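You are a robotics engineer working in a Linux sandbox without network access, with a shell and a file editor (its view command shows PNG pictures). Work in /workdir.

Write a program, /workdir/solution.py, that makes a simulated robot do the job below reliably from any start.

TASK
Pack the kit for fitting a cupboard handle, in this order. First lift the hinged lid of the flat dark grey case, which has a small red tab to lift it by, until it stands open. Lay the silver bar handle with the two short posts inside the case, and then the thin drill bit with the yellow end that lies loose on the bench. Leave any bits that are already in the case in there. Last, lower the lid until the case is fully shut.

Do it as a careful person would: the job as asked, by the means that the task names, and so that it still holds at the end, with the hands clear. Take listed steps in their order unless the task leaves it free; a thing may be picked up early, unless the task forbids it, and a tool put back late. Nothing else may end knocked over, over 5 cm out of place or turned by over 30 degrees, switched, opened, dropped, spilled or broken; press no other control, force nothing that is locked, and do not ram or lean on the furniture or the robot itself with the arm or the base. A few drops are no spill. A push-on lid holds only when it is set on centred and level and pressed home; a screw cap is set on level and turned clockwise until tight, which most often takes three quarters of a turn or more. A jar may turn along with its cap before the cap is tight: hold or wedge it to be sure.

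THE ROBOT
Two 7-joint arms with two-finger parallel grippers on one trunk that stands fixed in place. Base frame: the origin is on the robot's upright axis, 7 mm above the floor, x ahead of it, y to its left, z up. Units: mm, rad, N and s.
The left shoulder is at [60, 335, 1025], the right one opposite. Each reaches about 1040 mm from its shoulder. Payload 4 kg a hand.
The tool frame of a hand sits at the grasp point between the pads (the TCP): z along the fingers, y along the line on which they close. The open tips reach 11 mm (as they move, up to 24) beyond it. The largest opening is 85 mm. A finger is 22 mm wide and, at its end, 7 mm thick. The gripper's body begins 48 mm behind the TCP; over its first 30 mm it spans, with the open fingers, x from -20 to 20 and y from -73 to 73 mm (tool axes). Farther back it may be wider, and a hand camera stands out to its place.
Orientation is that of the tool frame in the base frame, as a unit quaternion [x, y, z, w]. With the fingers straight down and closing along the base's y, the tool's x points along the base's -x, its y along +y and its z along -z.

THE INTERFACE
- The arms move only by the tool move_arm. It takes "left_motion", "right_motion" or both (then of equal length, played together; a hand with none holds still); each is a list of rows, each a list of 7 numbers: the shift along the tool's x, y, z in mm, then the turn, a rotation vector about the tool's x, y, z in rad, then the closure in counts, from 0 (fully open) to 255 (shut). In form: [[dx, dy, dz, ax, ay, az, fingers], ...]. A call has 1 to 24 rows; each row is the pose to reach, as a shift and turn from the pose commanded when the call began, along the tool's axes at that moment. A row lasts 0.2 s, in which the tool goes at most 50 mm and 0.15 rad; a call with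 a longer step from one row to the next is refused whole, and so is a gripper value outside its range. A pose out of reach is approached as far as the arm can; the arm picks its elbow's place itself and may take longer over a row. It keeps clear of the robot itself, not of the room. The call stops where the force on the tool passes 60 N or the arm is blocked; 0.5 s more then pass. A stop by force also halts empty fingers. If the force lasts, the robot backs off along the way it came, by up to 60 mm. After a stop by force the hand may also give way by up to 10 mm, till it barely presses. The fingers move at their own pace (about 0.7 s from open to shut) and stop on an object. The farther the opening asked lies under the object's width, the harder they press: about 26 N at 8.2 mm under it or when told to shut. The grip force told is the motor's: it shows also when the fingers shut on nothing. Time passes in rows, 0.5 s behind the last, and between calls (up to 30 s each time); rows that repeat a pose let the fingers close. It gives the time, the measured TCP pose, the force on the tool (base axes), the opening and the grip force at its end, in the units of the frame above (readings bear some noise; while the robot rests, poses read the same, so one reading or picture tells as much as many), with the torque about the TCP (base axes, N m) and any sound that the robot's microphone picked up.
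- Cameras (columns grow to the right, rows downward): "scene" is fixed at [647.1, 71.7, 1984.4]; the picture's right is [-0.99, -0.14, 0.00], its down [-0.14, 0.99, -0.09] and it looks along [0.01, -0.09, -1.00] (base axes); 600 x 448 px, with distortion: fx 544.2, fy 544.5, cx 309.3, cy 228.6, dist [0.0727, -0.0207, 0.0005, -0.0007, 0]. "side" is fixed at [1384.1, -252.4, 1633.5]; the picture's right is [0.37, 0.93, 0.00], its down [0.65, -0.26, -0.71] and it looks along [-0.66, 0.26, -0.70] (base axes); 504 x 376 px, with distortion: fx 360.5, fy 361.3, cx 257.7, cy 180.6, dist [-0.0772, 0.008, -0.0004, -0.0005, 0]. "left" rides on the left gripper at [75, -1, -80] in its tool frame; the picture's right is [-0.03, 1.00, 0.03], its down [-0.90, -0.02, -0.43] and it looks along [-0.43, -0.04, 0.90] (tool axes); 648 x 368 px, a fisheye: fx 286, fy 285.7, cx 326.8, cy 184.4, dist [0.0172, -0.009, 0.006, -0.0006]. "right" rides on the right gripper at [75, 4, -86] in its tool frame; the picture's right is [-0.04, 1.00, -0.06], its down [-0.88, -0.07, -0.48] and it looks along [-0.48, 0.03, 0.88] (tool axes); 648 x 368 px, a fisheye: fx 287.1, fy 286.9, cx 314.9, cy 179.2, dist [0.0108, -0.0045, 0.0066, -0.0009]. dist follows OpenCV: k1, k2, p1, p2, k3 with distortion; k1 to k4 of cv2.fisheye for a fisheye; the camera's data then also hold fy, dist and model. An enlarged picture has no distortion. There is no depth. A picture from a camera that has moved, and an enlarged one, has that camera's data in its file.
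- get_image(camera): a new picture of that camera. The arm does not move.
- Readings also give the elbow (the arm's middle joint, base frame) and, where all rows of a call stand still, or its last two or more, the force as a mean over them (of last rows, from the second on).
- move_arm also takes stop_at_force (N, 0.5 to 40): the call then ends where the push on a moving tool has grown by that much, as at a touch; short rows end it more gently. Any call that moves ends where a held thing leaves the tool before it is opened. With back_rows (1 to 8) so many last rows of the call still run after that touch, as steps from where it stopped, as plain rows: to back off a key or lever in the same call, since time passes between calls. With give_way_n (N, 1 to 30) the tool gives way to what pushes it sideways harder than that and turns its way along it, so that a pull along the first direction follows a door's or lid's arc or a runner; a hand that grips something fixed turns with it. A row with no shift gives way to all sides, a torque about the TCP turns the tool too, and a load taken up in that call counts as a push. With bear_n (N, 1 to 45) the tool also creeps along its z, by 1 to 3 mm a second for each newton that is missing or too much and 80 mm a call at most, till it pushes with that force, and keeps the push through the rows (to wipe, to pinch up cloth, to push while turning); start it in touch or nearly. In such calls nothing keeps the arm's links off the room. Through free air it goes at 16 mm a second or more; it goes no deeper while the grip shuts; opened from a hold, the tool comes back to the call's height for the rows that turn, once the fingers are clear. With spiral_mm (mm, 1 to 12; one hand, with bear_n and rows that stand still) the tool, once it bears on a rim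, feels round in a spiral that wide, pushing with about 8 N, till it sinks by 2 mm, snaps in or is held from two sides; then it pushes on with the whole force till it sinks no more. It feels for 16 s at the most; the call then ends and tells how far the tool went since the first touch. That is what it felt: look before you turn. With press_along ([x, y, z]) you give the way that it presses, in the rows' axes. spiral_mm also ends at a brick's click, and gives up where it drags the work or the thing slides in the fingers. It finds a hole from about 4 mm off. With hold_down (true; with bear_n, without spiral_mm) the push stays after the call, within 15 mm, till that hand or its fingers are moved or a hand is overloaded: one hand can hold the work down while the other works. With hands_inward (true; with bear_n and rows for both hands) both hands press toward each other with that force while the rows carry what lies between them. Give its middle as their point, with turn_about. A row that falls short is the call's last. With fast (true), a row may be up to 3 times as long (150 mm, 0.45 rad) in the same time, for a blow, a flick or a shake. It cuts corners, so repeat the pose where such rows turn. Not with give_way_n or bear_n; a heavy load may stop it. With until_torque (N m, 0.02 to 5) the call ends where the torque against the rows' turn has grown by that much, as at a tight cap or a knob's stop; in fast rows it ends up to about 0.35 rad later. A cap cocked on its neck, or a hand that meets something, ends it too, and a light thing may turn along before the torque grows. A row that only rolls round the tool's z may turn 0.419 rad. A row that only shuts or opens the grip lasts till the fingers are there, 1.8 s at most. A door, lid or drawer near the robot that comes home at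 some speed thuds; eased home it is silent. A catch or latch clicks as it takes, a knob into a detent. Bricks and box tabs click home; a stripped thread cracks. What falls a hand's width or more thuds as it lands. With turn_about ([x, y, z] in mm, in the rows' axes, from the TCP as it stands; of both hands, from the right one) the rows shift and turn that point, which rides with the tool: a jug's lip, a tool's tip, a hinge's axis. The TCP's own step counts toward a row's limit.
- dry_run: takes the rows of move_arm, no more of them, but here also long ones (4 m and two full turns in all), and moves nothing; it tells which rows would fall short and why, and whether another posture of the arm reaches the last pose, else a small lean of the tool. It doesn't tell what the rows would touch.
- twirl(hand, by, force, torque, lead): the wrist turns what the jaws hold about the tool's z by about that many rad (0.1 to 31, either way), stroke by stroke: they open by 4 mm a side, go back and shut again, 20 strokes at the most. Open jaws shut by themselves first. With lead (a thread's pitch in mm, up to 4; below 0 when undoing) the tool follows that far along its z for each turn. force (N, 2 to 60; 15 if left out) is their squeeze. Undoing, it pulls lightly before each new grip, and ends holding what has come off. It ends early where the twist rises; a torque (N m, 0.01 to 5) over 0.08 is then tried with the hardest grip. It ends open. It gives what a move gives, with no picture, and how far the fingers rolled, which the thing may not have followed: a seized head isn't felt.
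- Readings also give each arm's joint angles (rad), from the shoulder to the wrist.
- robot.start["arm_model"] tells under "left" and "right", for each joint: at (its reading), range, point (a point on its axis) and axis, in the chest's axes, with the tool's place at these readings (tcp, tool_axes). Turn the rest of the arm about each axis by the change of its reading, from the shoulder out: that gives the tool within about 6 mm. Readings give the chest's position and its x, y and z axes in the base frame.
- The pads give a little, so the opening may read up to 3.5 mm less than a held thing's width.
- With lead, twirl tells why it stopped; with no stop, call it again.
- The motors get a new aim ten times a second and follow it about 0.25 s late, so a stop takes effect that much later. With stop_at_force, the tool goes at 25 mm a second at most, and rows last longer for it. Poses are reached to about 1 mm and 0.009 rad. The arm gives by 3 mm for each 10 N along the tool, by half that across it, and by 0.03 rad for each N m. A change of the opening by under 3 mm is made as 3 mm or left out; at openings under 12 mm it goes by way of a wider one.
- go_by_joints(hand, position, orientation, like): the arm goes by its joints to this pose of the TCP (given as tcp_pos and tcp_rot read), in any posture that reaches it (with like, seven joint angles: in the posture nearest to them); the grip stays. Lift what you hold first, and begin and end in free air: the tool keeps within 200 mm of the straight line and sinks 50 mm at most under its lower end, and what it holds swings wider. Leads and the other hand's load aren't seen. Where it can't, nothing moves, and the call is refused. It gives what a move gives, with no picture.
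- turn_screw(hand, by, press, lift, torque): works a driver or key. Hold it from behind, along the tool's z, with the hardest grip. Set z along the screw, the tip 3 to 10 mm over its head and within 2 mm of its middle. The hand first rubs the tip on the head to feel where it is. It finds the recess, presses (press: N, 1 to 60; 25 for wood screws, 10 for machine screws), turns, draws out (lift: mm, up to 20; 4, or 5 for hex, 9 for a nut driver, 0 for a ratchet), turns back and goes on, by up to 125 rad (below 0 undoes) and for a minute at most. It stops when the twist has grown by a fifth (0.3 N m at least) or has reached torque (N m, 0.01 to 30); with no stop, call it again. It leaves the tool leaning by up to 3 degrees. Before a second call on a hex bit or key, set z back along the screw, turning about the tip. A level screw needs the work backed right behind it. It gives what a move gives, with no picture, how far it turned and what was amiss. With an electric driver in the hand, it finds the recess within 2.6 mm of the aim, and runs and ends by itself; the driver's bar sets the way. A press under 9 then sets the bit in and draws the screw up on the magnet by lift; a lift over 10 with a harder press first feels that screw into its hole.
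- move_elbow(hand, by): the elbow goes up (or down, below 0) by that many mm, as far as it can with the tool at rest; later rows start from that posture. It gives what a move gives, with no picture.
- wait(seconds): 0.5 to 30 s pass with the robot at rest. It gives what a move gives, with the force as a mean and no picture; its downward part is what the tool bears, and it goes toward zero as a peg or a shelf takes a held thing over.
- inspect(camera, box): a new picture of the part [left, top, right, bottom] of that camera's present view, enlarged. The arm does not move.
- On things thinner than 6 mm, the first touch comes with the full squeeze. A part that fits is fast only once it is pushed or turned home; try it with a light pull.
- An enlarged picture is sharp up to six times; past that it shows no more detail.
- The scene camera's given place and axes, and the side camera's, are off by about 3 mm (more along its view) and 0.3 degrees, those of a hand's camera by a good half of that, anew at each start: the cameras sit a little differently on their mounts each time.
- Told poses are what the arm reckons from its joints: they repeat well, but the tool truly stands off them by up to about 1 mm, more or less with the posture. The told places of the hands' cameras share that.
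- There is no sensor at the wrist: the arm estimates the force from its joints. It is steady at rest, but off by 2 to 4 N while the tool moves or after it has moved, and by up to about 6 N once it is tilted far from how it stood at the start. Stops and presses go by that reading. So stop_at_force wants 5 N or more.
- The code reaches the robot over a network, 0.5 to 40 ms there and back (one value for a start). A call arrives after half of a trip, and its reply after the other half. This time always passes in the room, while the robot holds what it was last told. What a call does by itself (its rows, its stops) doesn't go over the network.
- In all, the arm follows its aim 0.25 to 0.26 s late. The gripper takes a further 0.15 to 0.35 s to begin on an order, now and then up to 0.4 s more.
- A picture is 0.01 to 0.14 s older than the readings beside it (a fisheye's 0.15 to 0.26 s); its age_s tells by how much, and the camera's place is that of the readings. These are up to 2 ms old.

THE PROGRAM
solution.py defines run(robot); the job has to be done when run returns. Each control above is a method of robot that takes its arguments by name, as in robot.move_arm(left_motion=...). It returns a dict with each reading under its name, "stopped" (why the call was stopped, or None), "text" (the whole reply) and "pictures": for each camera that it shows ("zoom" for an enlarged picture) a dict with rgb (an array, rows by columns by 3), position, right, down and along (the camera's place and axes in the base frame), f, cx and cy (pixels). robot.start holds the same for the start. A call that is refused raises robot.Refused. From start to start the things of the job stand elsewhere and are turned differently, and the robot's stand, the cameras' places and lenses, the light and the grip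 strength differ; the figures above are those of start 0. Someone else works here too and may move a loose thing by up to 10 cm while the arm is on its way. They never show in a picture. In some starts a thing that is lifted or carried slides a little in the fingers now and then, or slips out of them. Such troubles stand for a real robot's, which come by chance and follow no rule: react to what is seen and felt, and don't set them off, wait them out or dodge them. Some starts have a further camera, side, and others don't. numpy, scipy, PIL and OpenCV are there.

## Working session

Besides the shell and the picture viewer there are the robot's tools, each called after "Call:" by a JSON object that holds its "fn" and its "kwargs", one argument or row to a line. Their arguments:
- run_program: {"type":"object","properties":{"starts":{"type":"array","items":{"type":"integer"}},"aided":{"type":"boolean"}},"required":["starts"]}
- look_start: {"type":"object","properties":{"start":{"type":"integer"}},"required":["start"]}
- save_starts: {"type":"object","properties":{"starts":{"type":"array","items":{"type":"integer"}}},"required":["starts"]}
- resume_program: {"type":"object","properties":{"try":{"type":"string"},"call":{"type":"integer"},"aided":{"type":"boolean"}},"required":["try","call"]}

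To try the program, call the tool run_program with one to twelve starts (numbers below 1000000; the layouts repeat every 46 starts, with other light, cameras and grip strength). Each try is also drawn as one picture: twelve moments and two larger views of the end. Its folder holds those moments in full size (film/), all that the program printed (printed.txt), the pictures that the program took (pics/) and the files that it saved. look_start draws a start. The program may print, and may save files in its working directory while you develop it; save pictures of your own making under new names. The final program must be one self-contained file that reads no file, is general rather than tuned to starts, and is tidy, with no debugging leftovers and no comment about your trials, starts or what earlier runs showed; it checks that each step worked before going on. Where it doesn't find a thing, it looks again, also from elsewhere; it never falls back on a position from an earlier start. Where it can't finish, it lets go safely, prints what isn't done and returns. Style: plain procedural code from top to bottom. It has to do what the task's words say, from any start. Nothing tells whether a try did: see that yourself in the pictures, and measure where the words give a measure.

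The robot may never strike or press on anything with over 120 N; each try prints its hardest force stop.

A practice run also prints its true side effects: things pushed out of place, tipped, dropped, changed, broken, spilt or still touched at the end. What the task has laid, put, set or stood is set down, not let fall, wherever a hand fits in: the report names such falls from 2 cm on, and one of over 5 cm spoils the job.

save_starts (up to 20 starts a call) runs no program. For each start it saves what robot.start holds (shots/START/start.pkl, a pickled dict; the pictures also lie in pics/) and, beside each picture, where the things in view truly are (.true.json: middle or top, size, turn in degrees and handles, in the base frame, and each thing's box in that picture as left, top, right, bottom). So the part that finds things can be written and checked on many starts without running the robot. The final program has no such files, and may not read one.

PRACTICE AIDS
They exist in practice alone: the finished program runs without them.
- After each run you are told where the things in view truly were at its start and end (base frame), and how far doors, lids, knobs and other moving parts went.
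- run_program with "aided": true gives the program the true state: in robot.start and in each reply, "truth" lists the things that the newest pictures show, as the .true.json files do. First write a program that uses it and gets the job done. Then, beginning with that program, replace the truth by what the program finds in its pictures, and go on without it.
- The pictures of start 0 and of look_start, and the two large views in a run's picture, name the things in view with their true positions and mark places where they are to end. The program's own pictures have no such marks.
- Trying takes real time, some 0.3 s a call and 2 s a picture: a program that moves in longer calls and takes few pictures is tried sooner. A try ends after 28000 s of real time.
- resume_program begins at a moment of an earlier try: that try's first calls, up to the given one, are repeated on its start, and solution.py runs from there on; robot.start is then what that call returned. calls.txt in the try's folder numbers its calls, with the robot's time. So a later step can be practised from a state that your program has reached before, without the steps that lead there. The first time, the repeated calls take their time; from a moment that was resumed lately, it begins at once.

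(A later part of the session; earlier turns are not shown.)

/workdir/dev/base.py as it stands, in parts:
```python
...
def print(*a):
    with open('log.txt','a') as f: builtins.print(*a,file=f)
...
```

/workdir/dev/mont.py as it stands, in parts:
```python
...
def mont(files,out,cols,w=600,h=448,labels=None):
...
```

View /workdir/dev/m0.png

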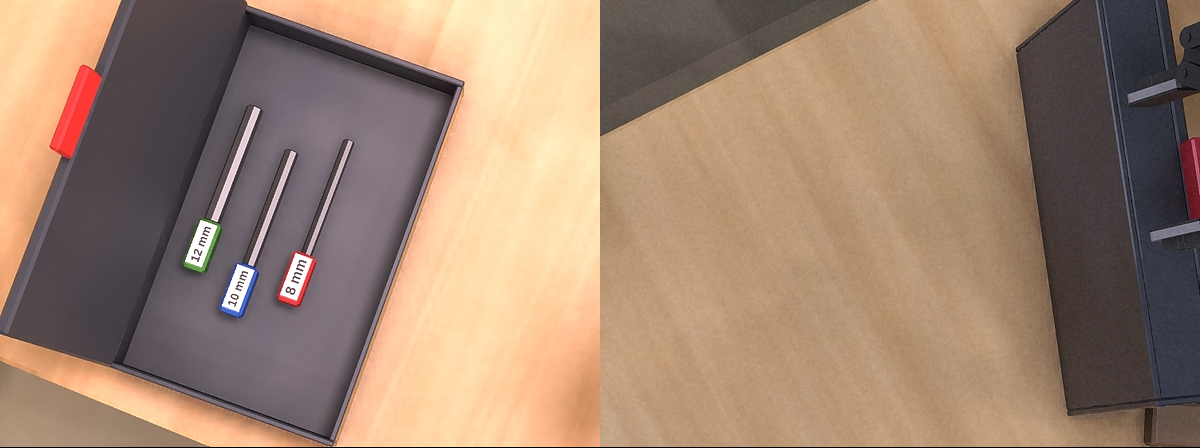

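```bash
cd /workdir; ls; ls dev runs; cat dev/base.py; echo -----; cat dev/e9.py; echo ----; cat dev/mont.py; echo ----; cat dev/summ.py
```

```text
dev
pics
runs
shots
solution.py
start0
dev:
base.py
e1.py
e2.py
e3.py
e4.py
e5.py
e6.py
e7.py
e8.py
e9.py
m0.png
m1.png
mont.py
summ.py

runs:
004_start5
005_start29
005_start44
005_start45
005_start5
005_start7
005_start9
006_start17
006_start36
007_start29
007_start9
008_start29
008_start9
009_start17
009_start44
010_start109
010_start136
010_start155
010_start182
010_start39
010_start63
010_start85
010_start90
011_start109
011_start136
011_start85
012_start109
012_start136
013_start109
013_start136
014_start136
014_start85
import numpy as np, cv2, pickle
from scipy.spatial.transform import Rotation as Rot, Slerp
UP=np.array([0,0,1.])
def unit(v):
    v=np.asarray(v,float); return v/np.linalg.norm(v)
S={}
def pose(h):
    r=S['r']; return np.array(r[h+'_tcp_pos'],float),Rot.from_quat(r[h+'_tcp_rot']).as_matrix()
def upd(r):
    S['r']={**S.get('r',{}),**r}
    return r
def counts(mm): return float(np.clip(round((85-mm)/85*255),0,255))
def follow(robot,h,poses,grip=None,step=40,turn=0.13,hold=0,**kw):
    if grip is not None: S[h+'g']=grip
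    g=S.get(h+'g',0)
    p,R=S.get(h+'cmd') or pose(h)
    path=[]
    for q,Q in poses:
        rv=Rot.from_matrix(R.T@Q).as_rotvec()
        n=max(1,int(np.ceil(max(np.linalg.norm(q-p)/step,np.linalg.norm(rv)/turn))))
        for i in range(1,n+1): path.append((p+(q-p)*i/n,R@Rot.from_rotvec(rv*i/n).as_matrix()))
        p,R=q,Q
    path+=[path[-1]]*hold
    for k in range(0,len(path),24):
        p0,R0=S.get(h+'cmd') or pose(h)
        rows=[[*map(float,R0.T@(q-p0)),*map(float,Rot.from_matrix(R0.T@Q).as_rotvec()),g] for q,Q in path[k:k+24]]
        r=upd(robot.move_arm(**{h+'_motion':rows},**kw))
        S[h+'cmd']=path[k:k+24][-1]
        if r['stopped']:
            print('STOPPED',r['stopped']); S[h+'cmd']=None; break
    return r
def frame(z,y):
    z=unit(z); y=unit(y-z*(z@y)); return np.column_stack([np.cross(y,z),y,z])
def things(r):
    t=r['truth']
    if isinstance(t,dict): t=t['things']
    return {x['name']:x for x in t}
def rep(h,tag=''):
    r=S['r']; c=S.get(h+'cmd')
    print(tag,'t',r['time_s'],'pos',r[h+'_tcp_pos'],'err',None if c is None else np.round(pose(h)[0]-c[0],1),'F',r[h+'_force'],'T',r[h+'_ft_torque'],'open',r[h+'_opening'],r[h+'_finger_force'],'q',r[h+'_joint angles'])
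def lid(robot,tag=''):
    t=things(robot.get_image(camera='side')); L=t.get('bit case lid',{}); C=t.get('bit case',{})
    print('   ',tag,'now',L.get('now'),'pivot',L.get('pivot'),'tab',L.get('handles'),'case',C.get('centre',C.get('top')),C.get('yaw'),C.get('tilt'),[l for l in S['r']['text'].split('\n') if not l.startswith(('left','right','chest','time'))])
    return t
def rep(h,tag=''):
    r=S['r']; c=S.get(h+'cmd')
    print(tag,h,'t',r['time_s'],'err',None if c is None else np.round(pose(h)[0]-c[0],1),'F',r[h+'_force'],'T',r[h+'_ft_torque'],'open',r[h+'_opening'],r[h+'_finger_force'])
def unwind(robot,h):
    p,R=pose(h); q7=S['r'][h+'_joint angles'][6]
    s=-1 if h=='left' else 1
    follow(robot,h,[(p,R@Rot.from_rotvec([0,0,s*q7*k/3]).as_matrix()) for k in (1,2,3)],turn=0.4)
import builtins
def print(*a):
    with open('log.txt','a') as f: builtins.print(*a,file=f)
def notes(r): return [l for l in r['text'].split('\n') if not l.startswith(('left_','right_','chest','time','left joints','right joints'))]
def goto(robot,h,poses,**kw):
    r=follow(robot,h,poses,**kw)
    if notes(r): print('NOTE',notes(r))
    if S.get(h+'cmd') is not None and np.linalg.norm(S[h+'cmd'][0]-pose(h)[0])>25: print('SHORT',h,S[h+'cmd'][0]-pose(h)[0],r[h+'_joint angles']); S[h+'cmd']=None
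    return r
def state(robot,tag,h,o=None):
    r=S['r']; t=things(robot.get_image(camera='side')); L=t.get('bit case lid',{}); C=t.get('bit case',{})
    print(tag,'F',r[h+'_force'],'O',o and r[o+'_force'],'w',r[h+'_opening'],'now',L.get('now'),'tilt',C.get('tilt'),'piv',np.array(L.get('pivot',0),int),C.get('yaw'))
    return L.get('now',0),C.get('tilt',0)
def away(h,p): return unit((p-[60,335 if h=='left' else -335,0])*[1,1,0])
def zoom(robot,cam,p,w):
    sc=robot.get_image(camera=cam)['pictures'][cam]; H,W=sc['rgb'].shape[:2]
    d=np.array(p)-sc['position']; u=sc['cx']+sc['f']*(d@sc['right'])/(d@sc['along']); v=sc['cy']+sc['f']*(d@sc['down'])/(d@sc['along'])
    w=w*sc['f']/(d@sc['along'])
    return robot.inspect(camera=cam,box=[int(max(0,u-w)),int(max(0,v-w*.75)),int(min(W,u+w)),int(min(H,v+w*.75))])
-----
def run(robot):
    S.clear(); upd(robot.start)
    T=things(robot.start)
    L=T['bit case lid']; piv=np.array(L['pivot']); tab=np.array(L['handles'][0])
    f=unit((tab-piv)*[1,1,0]); ax=np.cross(f,UP)
    h,o=('left','right')
    F=lambda k:np.array(S['r'][k+'_force'])
    for k,s in (('left',1),('right',-1)):
        R=frame(-UP,np.array([0,-1.,0])); like=[0,.3,0,1.2,0,1.6,0]
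        r=upd(robot.go_by_joints(hand=k,position=[480,280*s,1150],orientation=[float(x) for x in Rot.from_matrix(R).as_quat()],like=like)); print(notes(r),r['time_s'],r[k+'_tcp_pos'],r[k+'_joint angles'])
    t=np.radians(-25)
    G=frame(-UP*np.cos(t)-f*np.sin(t),ax)
    if G[:,0]@f>0: G=frame(G[:,2],-ax)
    n=f*np.cos(t)-UP*np.sin(t); corner=tab-f*10+UP*4; g=corner+n*13.5+G[:,2]*((tab+f*10-UP*4-corner)@G[:,2]+3-21)
    goto(robot,h,[(g-G[:,2]*100,G),(g-G[:,2]*30,G)],grip=counts(70))
    goto(robot,h,[(g,G)],step=10)
    r=goto(robot,h,[(g,G)],grip=255); print('grip',r[h+'_finger_force'])
    e=np.radians(28)
    H=frame(-UP*np.sin(e)-f*np.cos(e),ax)
    if H[2,0]<0: H=frame(H[:,2],-ax)
    wall=tab-f*10-UP*15
    c=wall-H[:,2]*24-H[:,0]*11
    goto(robot,o,[(c+UP*70+f*80,H),(c+f*30,H)],grip=255); goto(robot,o,[(c+f*4,H)],step=10)
    A0,B0=F(h),F(o); pa,pb=pose(h)[0],pose(o)[0]; ca,cb=g.copy(),c+f*4
    for k in range(30):
        lift=-(F(h)-A0)[2]; push=(F(o)-B0)@f; rise=(pose(h)[0]-pa)[2]; back=(pose(h)[0]-pa)@-f
        print('lift %.1f push %.1f D %.1f rise %.1f brise %.1f back %.1f | cmd up %.1f out %.1f in %.1f'%(lift,push,(F(o)-B0)[2],rise,(pose(o)[0]-pb)[2],back,(ca-g)[2],(ca-g)@f,(c-cb)@f))
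        if rise>14 and lift<6: break
        gap=np.clip((max(18,10+lift)-push)*0.5,-2,5)
        da=f*gap*0.7+UP*(3 if push>12 and rise<15 else 0); db=-f*gap*1.3
        if rise>=10 and lift>=6: da=da+f*2; db=db-f*2
        r=upd(robot.move_arm(left_motion=[[*map(float,G.T@da),0,0,0,255]],right_motion=[[*map(float,H.T@db),0,0,0,255]]))
        ca=ca+da; cb=cb+db
        if notes(r): print(notes(r))
        if r['stopped']: return
    S[h+'cmd']=(ca,G); S[o+'cmd']=(cb,H); state(robot,'up',h,o)
    r=upd(robot.move_arm(left_motion=[[*map(float,G.T@(g+UP*24-ca)*k/5),0,0,0,255] for k in range(1,6)],right_motion=[[*map(float,H.T@(c+f*5-cb)*k/5),0,0,0,255] for k in range(1,6)]))
    S[h+'cmd']=(g+UP*24,G); S[o+'cmd']=(c+f*5,H)
    goto(robot,o,[(c+f*30,H)],step=5); goto(robot,o,[(c+f*130+UP*150,H)])
    def arc(a0,a1):
        ps=[]
        for a in np.linspace(a0,a1,max(2,int(abs(a1-a0)/4)))[1:]:
            Q=Rot.from_rotvec(ax*np.radians(a)).as_matrix(); ps.append((piv+Q@(tab+f*2-piv)+(g-tab-f*2),G))
        return goto(robot,h,ps)
    goto(robot,h,[S[h+'cmd']],grip=counts(46))
    arc(8,40); state(robot,'40',h)
    goto(robot,h,[S[h+'cmd']],grip=counts(60)); state(robot,'let go',h); r=upd(robot.wait(seconds=5)); now,_=state(robot,'waited',h); print(notes(r))
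    arc(40,now); goto(robot,h,[S[h+'cmd']],grip=counts(46))
    arc(now,99); goto(robot,h,[S[h+'cmd']],grip=counts(70)); state(robot,'open',h)
    p,R=S[h+'cmd']; goto(robot,h,[(p+UP*50,R),(p+UP*50+np.array([-200,0,0]),R)])
    zoom(robot,'scene',tab-f*90,200)
    r=robot.get_image(camera='scene'); print([(x['name'],x.get('centre'),x.get('size'),x.get('yaw'),x.get('tilt')) for x in r['truth'] if x['name']=='drill bit'])
    goto(robot,h,[(p+UP*50,R),(p,R)]); goto(robot,h,[S[h+'cmd']],grip=counts(46))
    arc(99,4); state(robot,'4',h); arc(4,1);  state(robot,'1',h); goto(robot,h,[S[h+'cmd']],grip=counts(70)); state(robot,'let go',h)
    p,R=S[h+'cmd']; goto(robot,h,[(p+UP*50,R)]); goto(robot,h,[(p+UP*50-f*30,R)],grip=255)
    r=goto(robot,h,[(p-UP*10-f*30,R)],stop_at_force=6,step=3); state(robot,'touch',h); print(pose(h)[0]-tab,r['stopped'])
    p,R=pose(h)
    for d in (3,6,9,12,15,18):
        goto(robot,h,[(p-UP*d,R)]); state(robot,'press',h)
    goto(robot,h,[(p+UP*100,R)]); state(robot,'end',h)
----
import sys,cv2,numpy as np
def mont(files,out,cols,w=600,h=448,labels=None):
    ims=[]
    for i,f in enumerate(files):
        im=cv2.imread(f) if isinstance(f,str) else f
        s=min(w/im.shape[1],h/im.shape[0]); im=cv2.resize(im,None,fx=s,fy=s,interpolation=cv2.INTER_AREA if s<1 else cv2.INTER_CUBIC)
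        c=np.zeros((h,w,3),np.uint8); c[:min(h,im.shape[0]),:min(w,im.shape[1])]=im[:h,:w]
        if labels: cv2.putText(c,str(labels[i]),(5,22),0,0.7,(0,0,255),2)
        ims.append(c)
    while len(ims)%cols: ims.append(np.zeros((h,w,3),np.uint8))
    cv2.imwrite(out,np.vstack([np.hstack(ims[i:i+cols]) for i in range(0,len(ims),cols)]))
----
import json,glob,pickle,os,sys
import numpy as np
def truth(s):
    th={}
    for f in sorted(glob.glob(f'/workdir/shots/{s}/pics/*.true.json')):
        for t in json.load(open(f))['things']: th[t['name']]=t
    return th
if __name__=='__main__':
  names=set()
  for s in sorted(int(x) for x in os.listdir('/workdir/shots')):
    th=truth(s); names|=set(th)
    d=pickle.load(open(f'/workdir/shots/{s}/start.pkl','rb'))
    l=th['bit case lid']; v=np.subtract(l['handles'][0],l['centre'])
    h=th.get('bar handle');b=th.get('drill bit')
    f=lambda t:('%4d %4d yaw %4d L%3d'%(*t['centre'][:2],t['yaw'],t['size'][0])+(' TILT' if t['tilt'] else '')) if t else None
    print('%2d'%s, 'side' in d['pictures'] and 'S' or '-', 'lid %4d %4d %4d'%tuple(l['centre']),'tabdir %4d'%np.degrees(np.arctan2(v[1],v[0])),'now',l['now'],'| H',f(h),'| B',f(b))
  print(names)
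```

```bash
cd /workdir; python3 dev/summ.py; ls shots/0 shots/0/pics; cat shots/0/pics/*scene.true.json; cat shots/0/pics/*scene.json
```

```text
 0 S lid  854  122  883 tabdir -140 now -0.0 | H  973 -231 yaw   44 L163 | B  762 -238 yaw   76 L120
 1 S lid  698   96  885 tabdir    0 now -0.0 | H  558 -177 yaw  -12 L163 | B  512 -236 yaw -179 L120
 2 S lid  770   91  886 tabdir  -68 now -0.0 | H  867 -223 yaw -168 L168 | B  596 -131 yaw -156 L120
 3 S lid  673  110  895 tabdir  141 now -0.0 | H  803 -175 yaw  -81 L183 | B  576 -168 yaw -165 L120
 4 S lid  747  216  882 tabdir  -87 now -0.0 | H  744  -12 yaw  174 L165 | B  569  -30 yaw   78 L120
 5 S lid  806   60  881 tabdir -178 now -0.0 | H  767 -214 yaw -137 L170 | B  562 -188 yaw -121 L120
 6 S lid  647   54  884 tabdir  -21 now -0.0 | H  761 -267 yaw  142 L183 | B  586 -144 yaw   23 L120
 7 S lid  577  354  891 tabdir  115 now -0.0 | H  709 -214 yaw    4 L168 | B  515   71 yaw  118 L120
 8 S lid  658  216  885 tabdir   43 now -0.0 | H  666   13 yaw    4 L165 | B  559  -80 yaw  177 L120
 9 S lid  589  168  897 tabdir   24 now -0.0 | H  847 -148 yaw  -99 L168 | B  555  -81 yaw  -16 L120
10 S lid  716  255  887 tabdir  163 now -0.0 | H  697  -77 yaw -141 L160 | B  561  -93 yaw -143 L120
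11 S lid  900  217  890 tabdir -177 now -0.0 | H  877  -73 yaw  -46 L158 | B  722 -110 yaw  -99 L120
12 S lid  857  186  900 tabdir  -20 now -0.0 | H  848 -168 yaw -106 L161 | B  585  -50 yaw   -5 L120
13 S lid  856   -9  892 tabdir  171 now -0.0 | H  653 -238 yaw  163 L184 | B  559  -64 yaw  -72 L120
14 S lid  875  324  890 tabdir  -98 now -0.0 | H  910  -60 yaw  146 L160 | B  656   90 yaw -165 L120
15 S lid  718  166  880 tabdir -110 now -0.0 | H  763 -154 yaw  168 L163 | B  562 -180 yaw  137 L120
16 S lid  770  127  895 tabdir -113 now -0.0 | H  499 -175 yaw  -42 L173 | B  505  -33 yaw  -12 L120
17 S lid  619   82  881 tabdir -104 now -0.0 | H  700 -238 yaw   36 L165 | B  526 -178 yaw   82 L120
18 S lid  734  269  896 tabdir  -66 now -0.0 | H  817  -82 yaw  -26 L162 | B  667  -46 yaw  -82 L120
19 S lid  780  218  891 tabdir -169 now -0.0 | H  743 -132 yaw   44 L182 | B  516  -88 yaw  -95 L120
20 S lid  600  361  891 tabdir   10 now -0.0 | H  625 -137 yaw   17 L180 | B  540   64 yaw   89 L120
21 S lid  657  136  885 tabdir    9 now -0.0 | H  713 -125 yaw -144 L183 | B  501 -113 yaw -124 L120
22 S lid  779  170  894 tabdir -174 now -0.0 | H  791 -134 yaw  -15 L180 | B  611 -174 yaw  106 L120
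23 S lid  756  226  886 tabdir  157 now -0.0 | H  668  -83 yaw  152 L172 | B  524  -95 yaw -136 L120
24 S lid  663 -699  890 tabdir  159 now -0.0 | H  505 -930 yaw  -36 L164 | B  350 -758 yaw  178 L120
25 S lid  543  354  883 tabdir -178 now -0.0 | H  844  -75 yaw -109 L165 | B  494  167 yaw -179 L120
26 S lid  551  269  889 tabdir   89 now -0.0 | H  840 -131 yaw  -66 L175 | B  492 -135 yaw  124 L120
27 S lid  870  118  889 tabdir   14 now -0.0 | H  692 -107 yaw   89 L184 | B  541 -115 yaw   85 L120
28 S lid  771  306  895 tabdir   77 now -0.0 | H  876 -103 yaw  -46 L163 | B  698  -17 yaw   81 L120
29 S lid  664  275  893 tabdir -158 now -0.0 | H  797   23 yaw  -16 L169 | B  593  -16 yaw  135 L120
30 S lid  755  169  886 tabdir  156 now -0.0 | H  651 -319 yaw -105 L183 | B  456   53 yaw  -29 L120
31 S lid  847  133  883 tabdir   14 now -0.0 | H  715 -161 yaw -166 L177 | B  518 -152 yaw  173 L120
32 S lid  735   94  899 tabdir -100 now -0.0 | H  715 -172 yaw   88 L177 | B  544  -98 yaw  138 L120
33 S lid  778  185  887 tabdir -165 now -0.0 | H  857 -104 yaw    5 L157 | B  573 -152 yaw  145 L120
34 S lid  815  216  884 tabdir   42 now -0.0 | H  823  -89 yaw -153 L175 | B  675  -72 yaw   87 L120
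35 S lid  847  276  889 tabdir -169 now -0.0 | H  643 -105 yaw  -91 L174 | B  474  -54 yaw  -78 L120
36 S lid  630  143  885 tabdir   77 now -0.0 | H  716 -129 yaw   78 L175 | B  526 -137 yaw -150 L120
37 S lid  597  -21  888 tabdir  117 now -0.0 | H  659 -303 yaw  -40 L177 | B  530 -282 yaw   76 L120
38 S lid  775  171  891 tabdir   66 now -0.0 | H  746 -135 yaw -104 L166 | B  746    7 yaw  -36 L120
39 S lid  540  408  890 tabdir -106 now -0.0 | H  770   84 yaw  -87 L158 | B  565 -158 yaw    4 L120
40 S lid  510  839  891 tabdir   69 now -0.0 | H  595  487 yaw  -85 L182 | B  329  425 yaw  -57 L120
41 S lid  733   97  890 tabdir    0 now -0.0 | H  746 -188 yaw  -59 L182 | B  603 -169 yaw -129 L120
42 S lid  822    1  889 tabdir  -39 now -0.0 | H  767 -221 yaw    7 L183 | B  609 -227 yaw  100 L120
43 S lid  901  109  883 tabdir  -50 now -0.0 | H  791 -224 yaw  109 L173 | B  688  -45 yaw  172 L120
44 S lid  592  284  891 tabdir  -81 now -0.0 | H  781  -37 yaw  178 L175 | B  599  -98 yaw   -8 L120
45 S lid  602  388  894 tabdir -154 now -0.0 | H  739 -125 yaw  111 L177 | B  571   -8 yaw  109 L120
46 S lid  854  122  883 tabdir -140 now -0.0 | H  972 -232 yaw   44 L163 | B  762 -238 yaw   76 L120
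47 S lid  698   96  885 tabdir    0 now -0.0 | H  558 -177 yaw  -12 L163 | B  512 -236 yaw -179 L120
48 S lid  770   91  886 tabdir  -68 now -0.0 | H  867 -223 yaw -168 L168 | B  596 -131 yaw -156 L120
49 S lid  673  110  895 tabdir  141 now -0.0 | H  803 -175 yaw  -81 L183 | B  576 -168 yaw -165 L120
50 S lid  746  216  882 tabdir  -86 now -0.0 | H  744  -11 yaw  174 L165 | B  569  -30 yaw   78 L120
51 S lid  806   60  881 tabdir -178 now -0.0 | H  767 -214 yaw -137 L170 | B  562 -188 yaw -121 L120
52 S lid  647   54  884 tabdir  -21 now -0.0 | H  761 -267 yaw  142 L183 | B  586 -144 yaw   23 L120
53 S lid  577  354  891 tabdir  115 now -0.0 | H  709 -214 yaw    4 L168 | B  515   71 yaw  118 L120
54 S lid  658  216  885 tabdir   43 now -0.0 | H  666   13 yaw    4 L165 | B  559  -80 yaw  177 L120
55 S lid  589  168  897 tabdir   24 now -0.0 | H  847 -148 yaw  -99 L168 | B  555  -81 yaw  -16 L120
56 S lid  716  255  887 tabdir  163 now -0.0 | H  697  -77 yaw -141 L160 | B  561  -93 yaw -143 L120
57 S lid  900  217  890 tabdir -177 now -0.0 | H  877  -73 yaw  -46 L158 | B  722 -110 yaw  -99 L120
58 S lid  857  186  900 tabdir  -20 now -0.0 | H  848 -168 yaw -106 L161 | B  585  -50 yaw   -5 L120
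59 S lid  856   -9  892 tabdir  171 now -0.0 | H  653 -238 yaw  163 L184 | B  559  -64 yaw  -72 L120
{'screw box', 'sealant cartridge', 'drill bit', 'bit case', 'bar handle', 'spray can', 'bit case lid'}
shots/0:
pics
start.pkl

shots/0/pics:
000_left.json
000_left.png
000_left.true.json
000_right.json
000_right.png
000_right.true.json
000_scene.json
000_scene.png
000_scene.true.json
000_side.json
000_side.png
000_side.true.json
{"time_s": 0.0, "things": [{"name": "bit case lid", "centre": [854.0, 122.0, 883.0], "handles": [[784.0, 65.0, 883.0]], "moves": "turns", "axis": [-0.63, 0.78, 0.0], "pivot": [918.0, 173.0, 887.0], "now": -0.0, "shut_open": [0.0, 100.0], "box": [134, 213, 269, 368]}, {"name": "bar handle", "centre": [973.0, -231.0, 849.0], "size": [163.0, 36.0, 12.0], "yaw": 44.0, "tilt": 0, "foot_top_z": [843.0, 855.0], "box": [139, 85, 207, 139]}, {"name": "bit case", "top": [855.0, 123.0, 847.0], "size": [244.0, 144.0], "yaw": -51.0}, {"name": "drill bit", "centre": [762.0, -238.0, 851.0], "size": [120.0, 16.0, 16.0], "yaw": 76.0, "tilt": 0, "foot_top_z": [843.0, 859.0], "box": [264, 97, 289, 152]}]}{"position": [647.1, 71.7, 1984.4], "right": [-0.9899, -0.1419, 0.0], "down": [-0.1413, 0.9856, -0.0934], "along": [0.0133, -0.0925, -0.9956], "f": 544.2, "cx": 309.3, "cy": 228.6, "fy": 544.5, "dist": [0.0727, -0.0207, 0.0005, -0.0007, 0], "model": "radial", "age_s": 0.117}
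```

```bash
cd /workdir; python3 -c "
import sys; sys.path.insert(0,'dev')
from mont import mont
mont([f'shots/{s}/pics/000_scene.png' for s in (0,1,12,24,27,40)],'dev/m0.png',3,600,448,labels=(0,1,12,24,27,40))
mont([f'shots/0/pics/000_{c}.png' for c in ('scene','side','left','right')],'dev/m1.png',2,648,448)
"
python3 -c "
import pickle
d=pickle.load(open('/workdir/shots/0/start.pkl','rb'))
print(d.keys()); import pprint; pprint.pprint(d['arm_model'],width=200); print({k:(v if k!='rgb' else v.shape) for k,v in d['pictures']['left'].items()}); print(d['text'])"
```

```text
dict_keys(['stopped', 'text', 'time_s', 'left_tcp_pos', 'left_tcp_rot', 'left_force', 'left_ft_torque', 'left_opening', 'left_finger_force', 'left_joint angles', 'left_elbow', 'right_tcp_pos', 'right_tcp_rot', 'right_force', 'right_ft_torque', 'right_opening', 'right_finger_force', 'right_joint angles', 'right_elbow', 'chest position', 'chest axes', 'pictures', 'arm_model'])
{'left': {'at': [0.04468, 0.13998, -0.3276, 1.31511, 0.04538, 1.69384, 2.77839],
          'axis': [[0.0, 0.0, -1.0], [0.0447, 0.999, 0.0], [0.1394, -0.0062, 0.9902], [0.3606, 0.9316, -0.0449], [0.9275, -0.3531, 0.1227], [0.3558, 0.9346, 0.0], [0.0, 0.0, -1.0]],
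          'point': [[60.0, 330.0, -128.4], [60.2, 335.4, 0.0], [89.8, 340.4, 208.3], [116.9, 333.2, 416.9], [307.9, 253.6, 442.8], [406.1, 216.1, 455.8], [406.0, 215.9, 288.3]],
          'range': [[-3.05433, 3.05433], [-2.19911, 2.19911], [-3.05433, 3.05433], [0.03491, 2.53073], [-3.05433, 3.05433], [-2.04204, 2.04204], [-3.05433, 3.05433]],
          'slides': [False, False, False, False, False, False, False],
          'tcp': [406.0, 215.9, 146.3],
          'tool_axes': [[-1.0, 0.0006, 0.0], [0.0006, 1.0, 0.0], [0.0, 0.0, -1.0]]},
 'right': {'at': [0.54681, 0.0761, -0.01361, 1.24774, 0.00087, 1.81741, 2.58134],
           'axis': [[0.0, 0.0, 1.0], [-0.5199, 0.8542, 0.0], [-0.0649, -0.0395, -0.9971], [-0.5314, 0.8471, 0.001], [-0.8215, -0.5151, -0.2445], [-0.5313, 0.8472, 0.0001], [-0.0002, -0.0003, 1.0]],
           'point': [[60.0, -330.0, -128.4], [62.8, -334.6, 0.0], [79.8, -331.7, 209.8], [90.0, -318.0, 419.5], [257.9, -205.2, 470.5], [344.8, -150.5, 496.4], [344.8, -150.3, 329.0]],
           'range': [[-3.05433, 3.05433], [-2.19911, 2.19911], [-3.05433, 3.05433], [0.03491, 2.53073], [-3.05433, 3.05433], [-2.04204, 2.04204], [-3.05433, 3.05433]],
           'slides': [False, False, False, False, False, False, False],
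           'tcp': [344.8, -150.3, 186.9],
           'tool_axes': [[-1.0, 0.0001, -0.0002], [0.0001, 1.0, 0.0003], [0.0002, 0.0003, -1.0]]}}
{'position': array([ 331.6,  215.8, 1252. ]), 'right': array([ 0.0304,  0.9991, -0.0291]), 'down': array([ 0.9025, -0.0149,  0.4306]), 'along': array([ 0.4297, -0.0393, -0.9022]), 'f': 286.0, 'cx': 326.8, 'cy': 184.4, 'fy': 285.7, 'dist': array([ 0.0172, -0.009 ,  0.006 , -0.0006]), 'model': 'fisheye', 'age_s': 0.182, 'rgb': (368, 648, 3)}
time_s: 0.0
left_tcp_pos: [406.0, 216.0, 1171.2]
left_tcp_rot: [0.0, 1.0, 0.0, 0.0]
left_force: [0.0, 0.0, 0.0]
left_ft_torque: [0.0, 0.0, 0.0]
left_opening: 85.3
left_finger_force: 0.2
left_joint angles: [0.045, 0.14, -0.328, 1.314, 0.045, 1.693, 2.779]
left_elbow: [117.0, 333.1, 1442.1]
right_tcp_pos: [344.9, -150.3, 1211.7]
right_tcp_rot: [0.0, 1.0, 0.0, 0.0]
right_force: [0.0, 0.0, 0.0]
right_ft_torque: [0.0, 0.0, 0.0]
right_opening: 85.3
right_finger_force: 0.0
right_joint angles: [0.546, 0.077, -0.014, 1.248, 0.002, 1.817, 2.581]
right_elbow: [89.9, -318.0, 1444.0]
chest position: [-0.1, -0.0, 1024.6]
chest axes: [[1.0, 0.0001, 0.0], [-0.0001, 1.0, 0.0], [0.0, 0.0, 1.0]]
```

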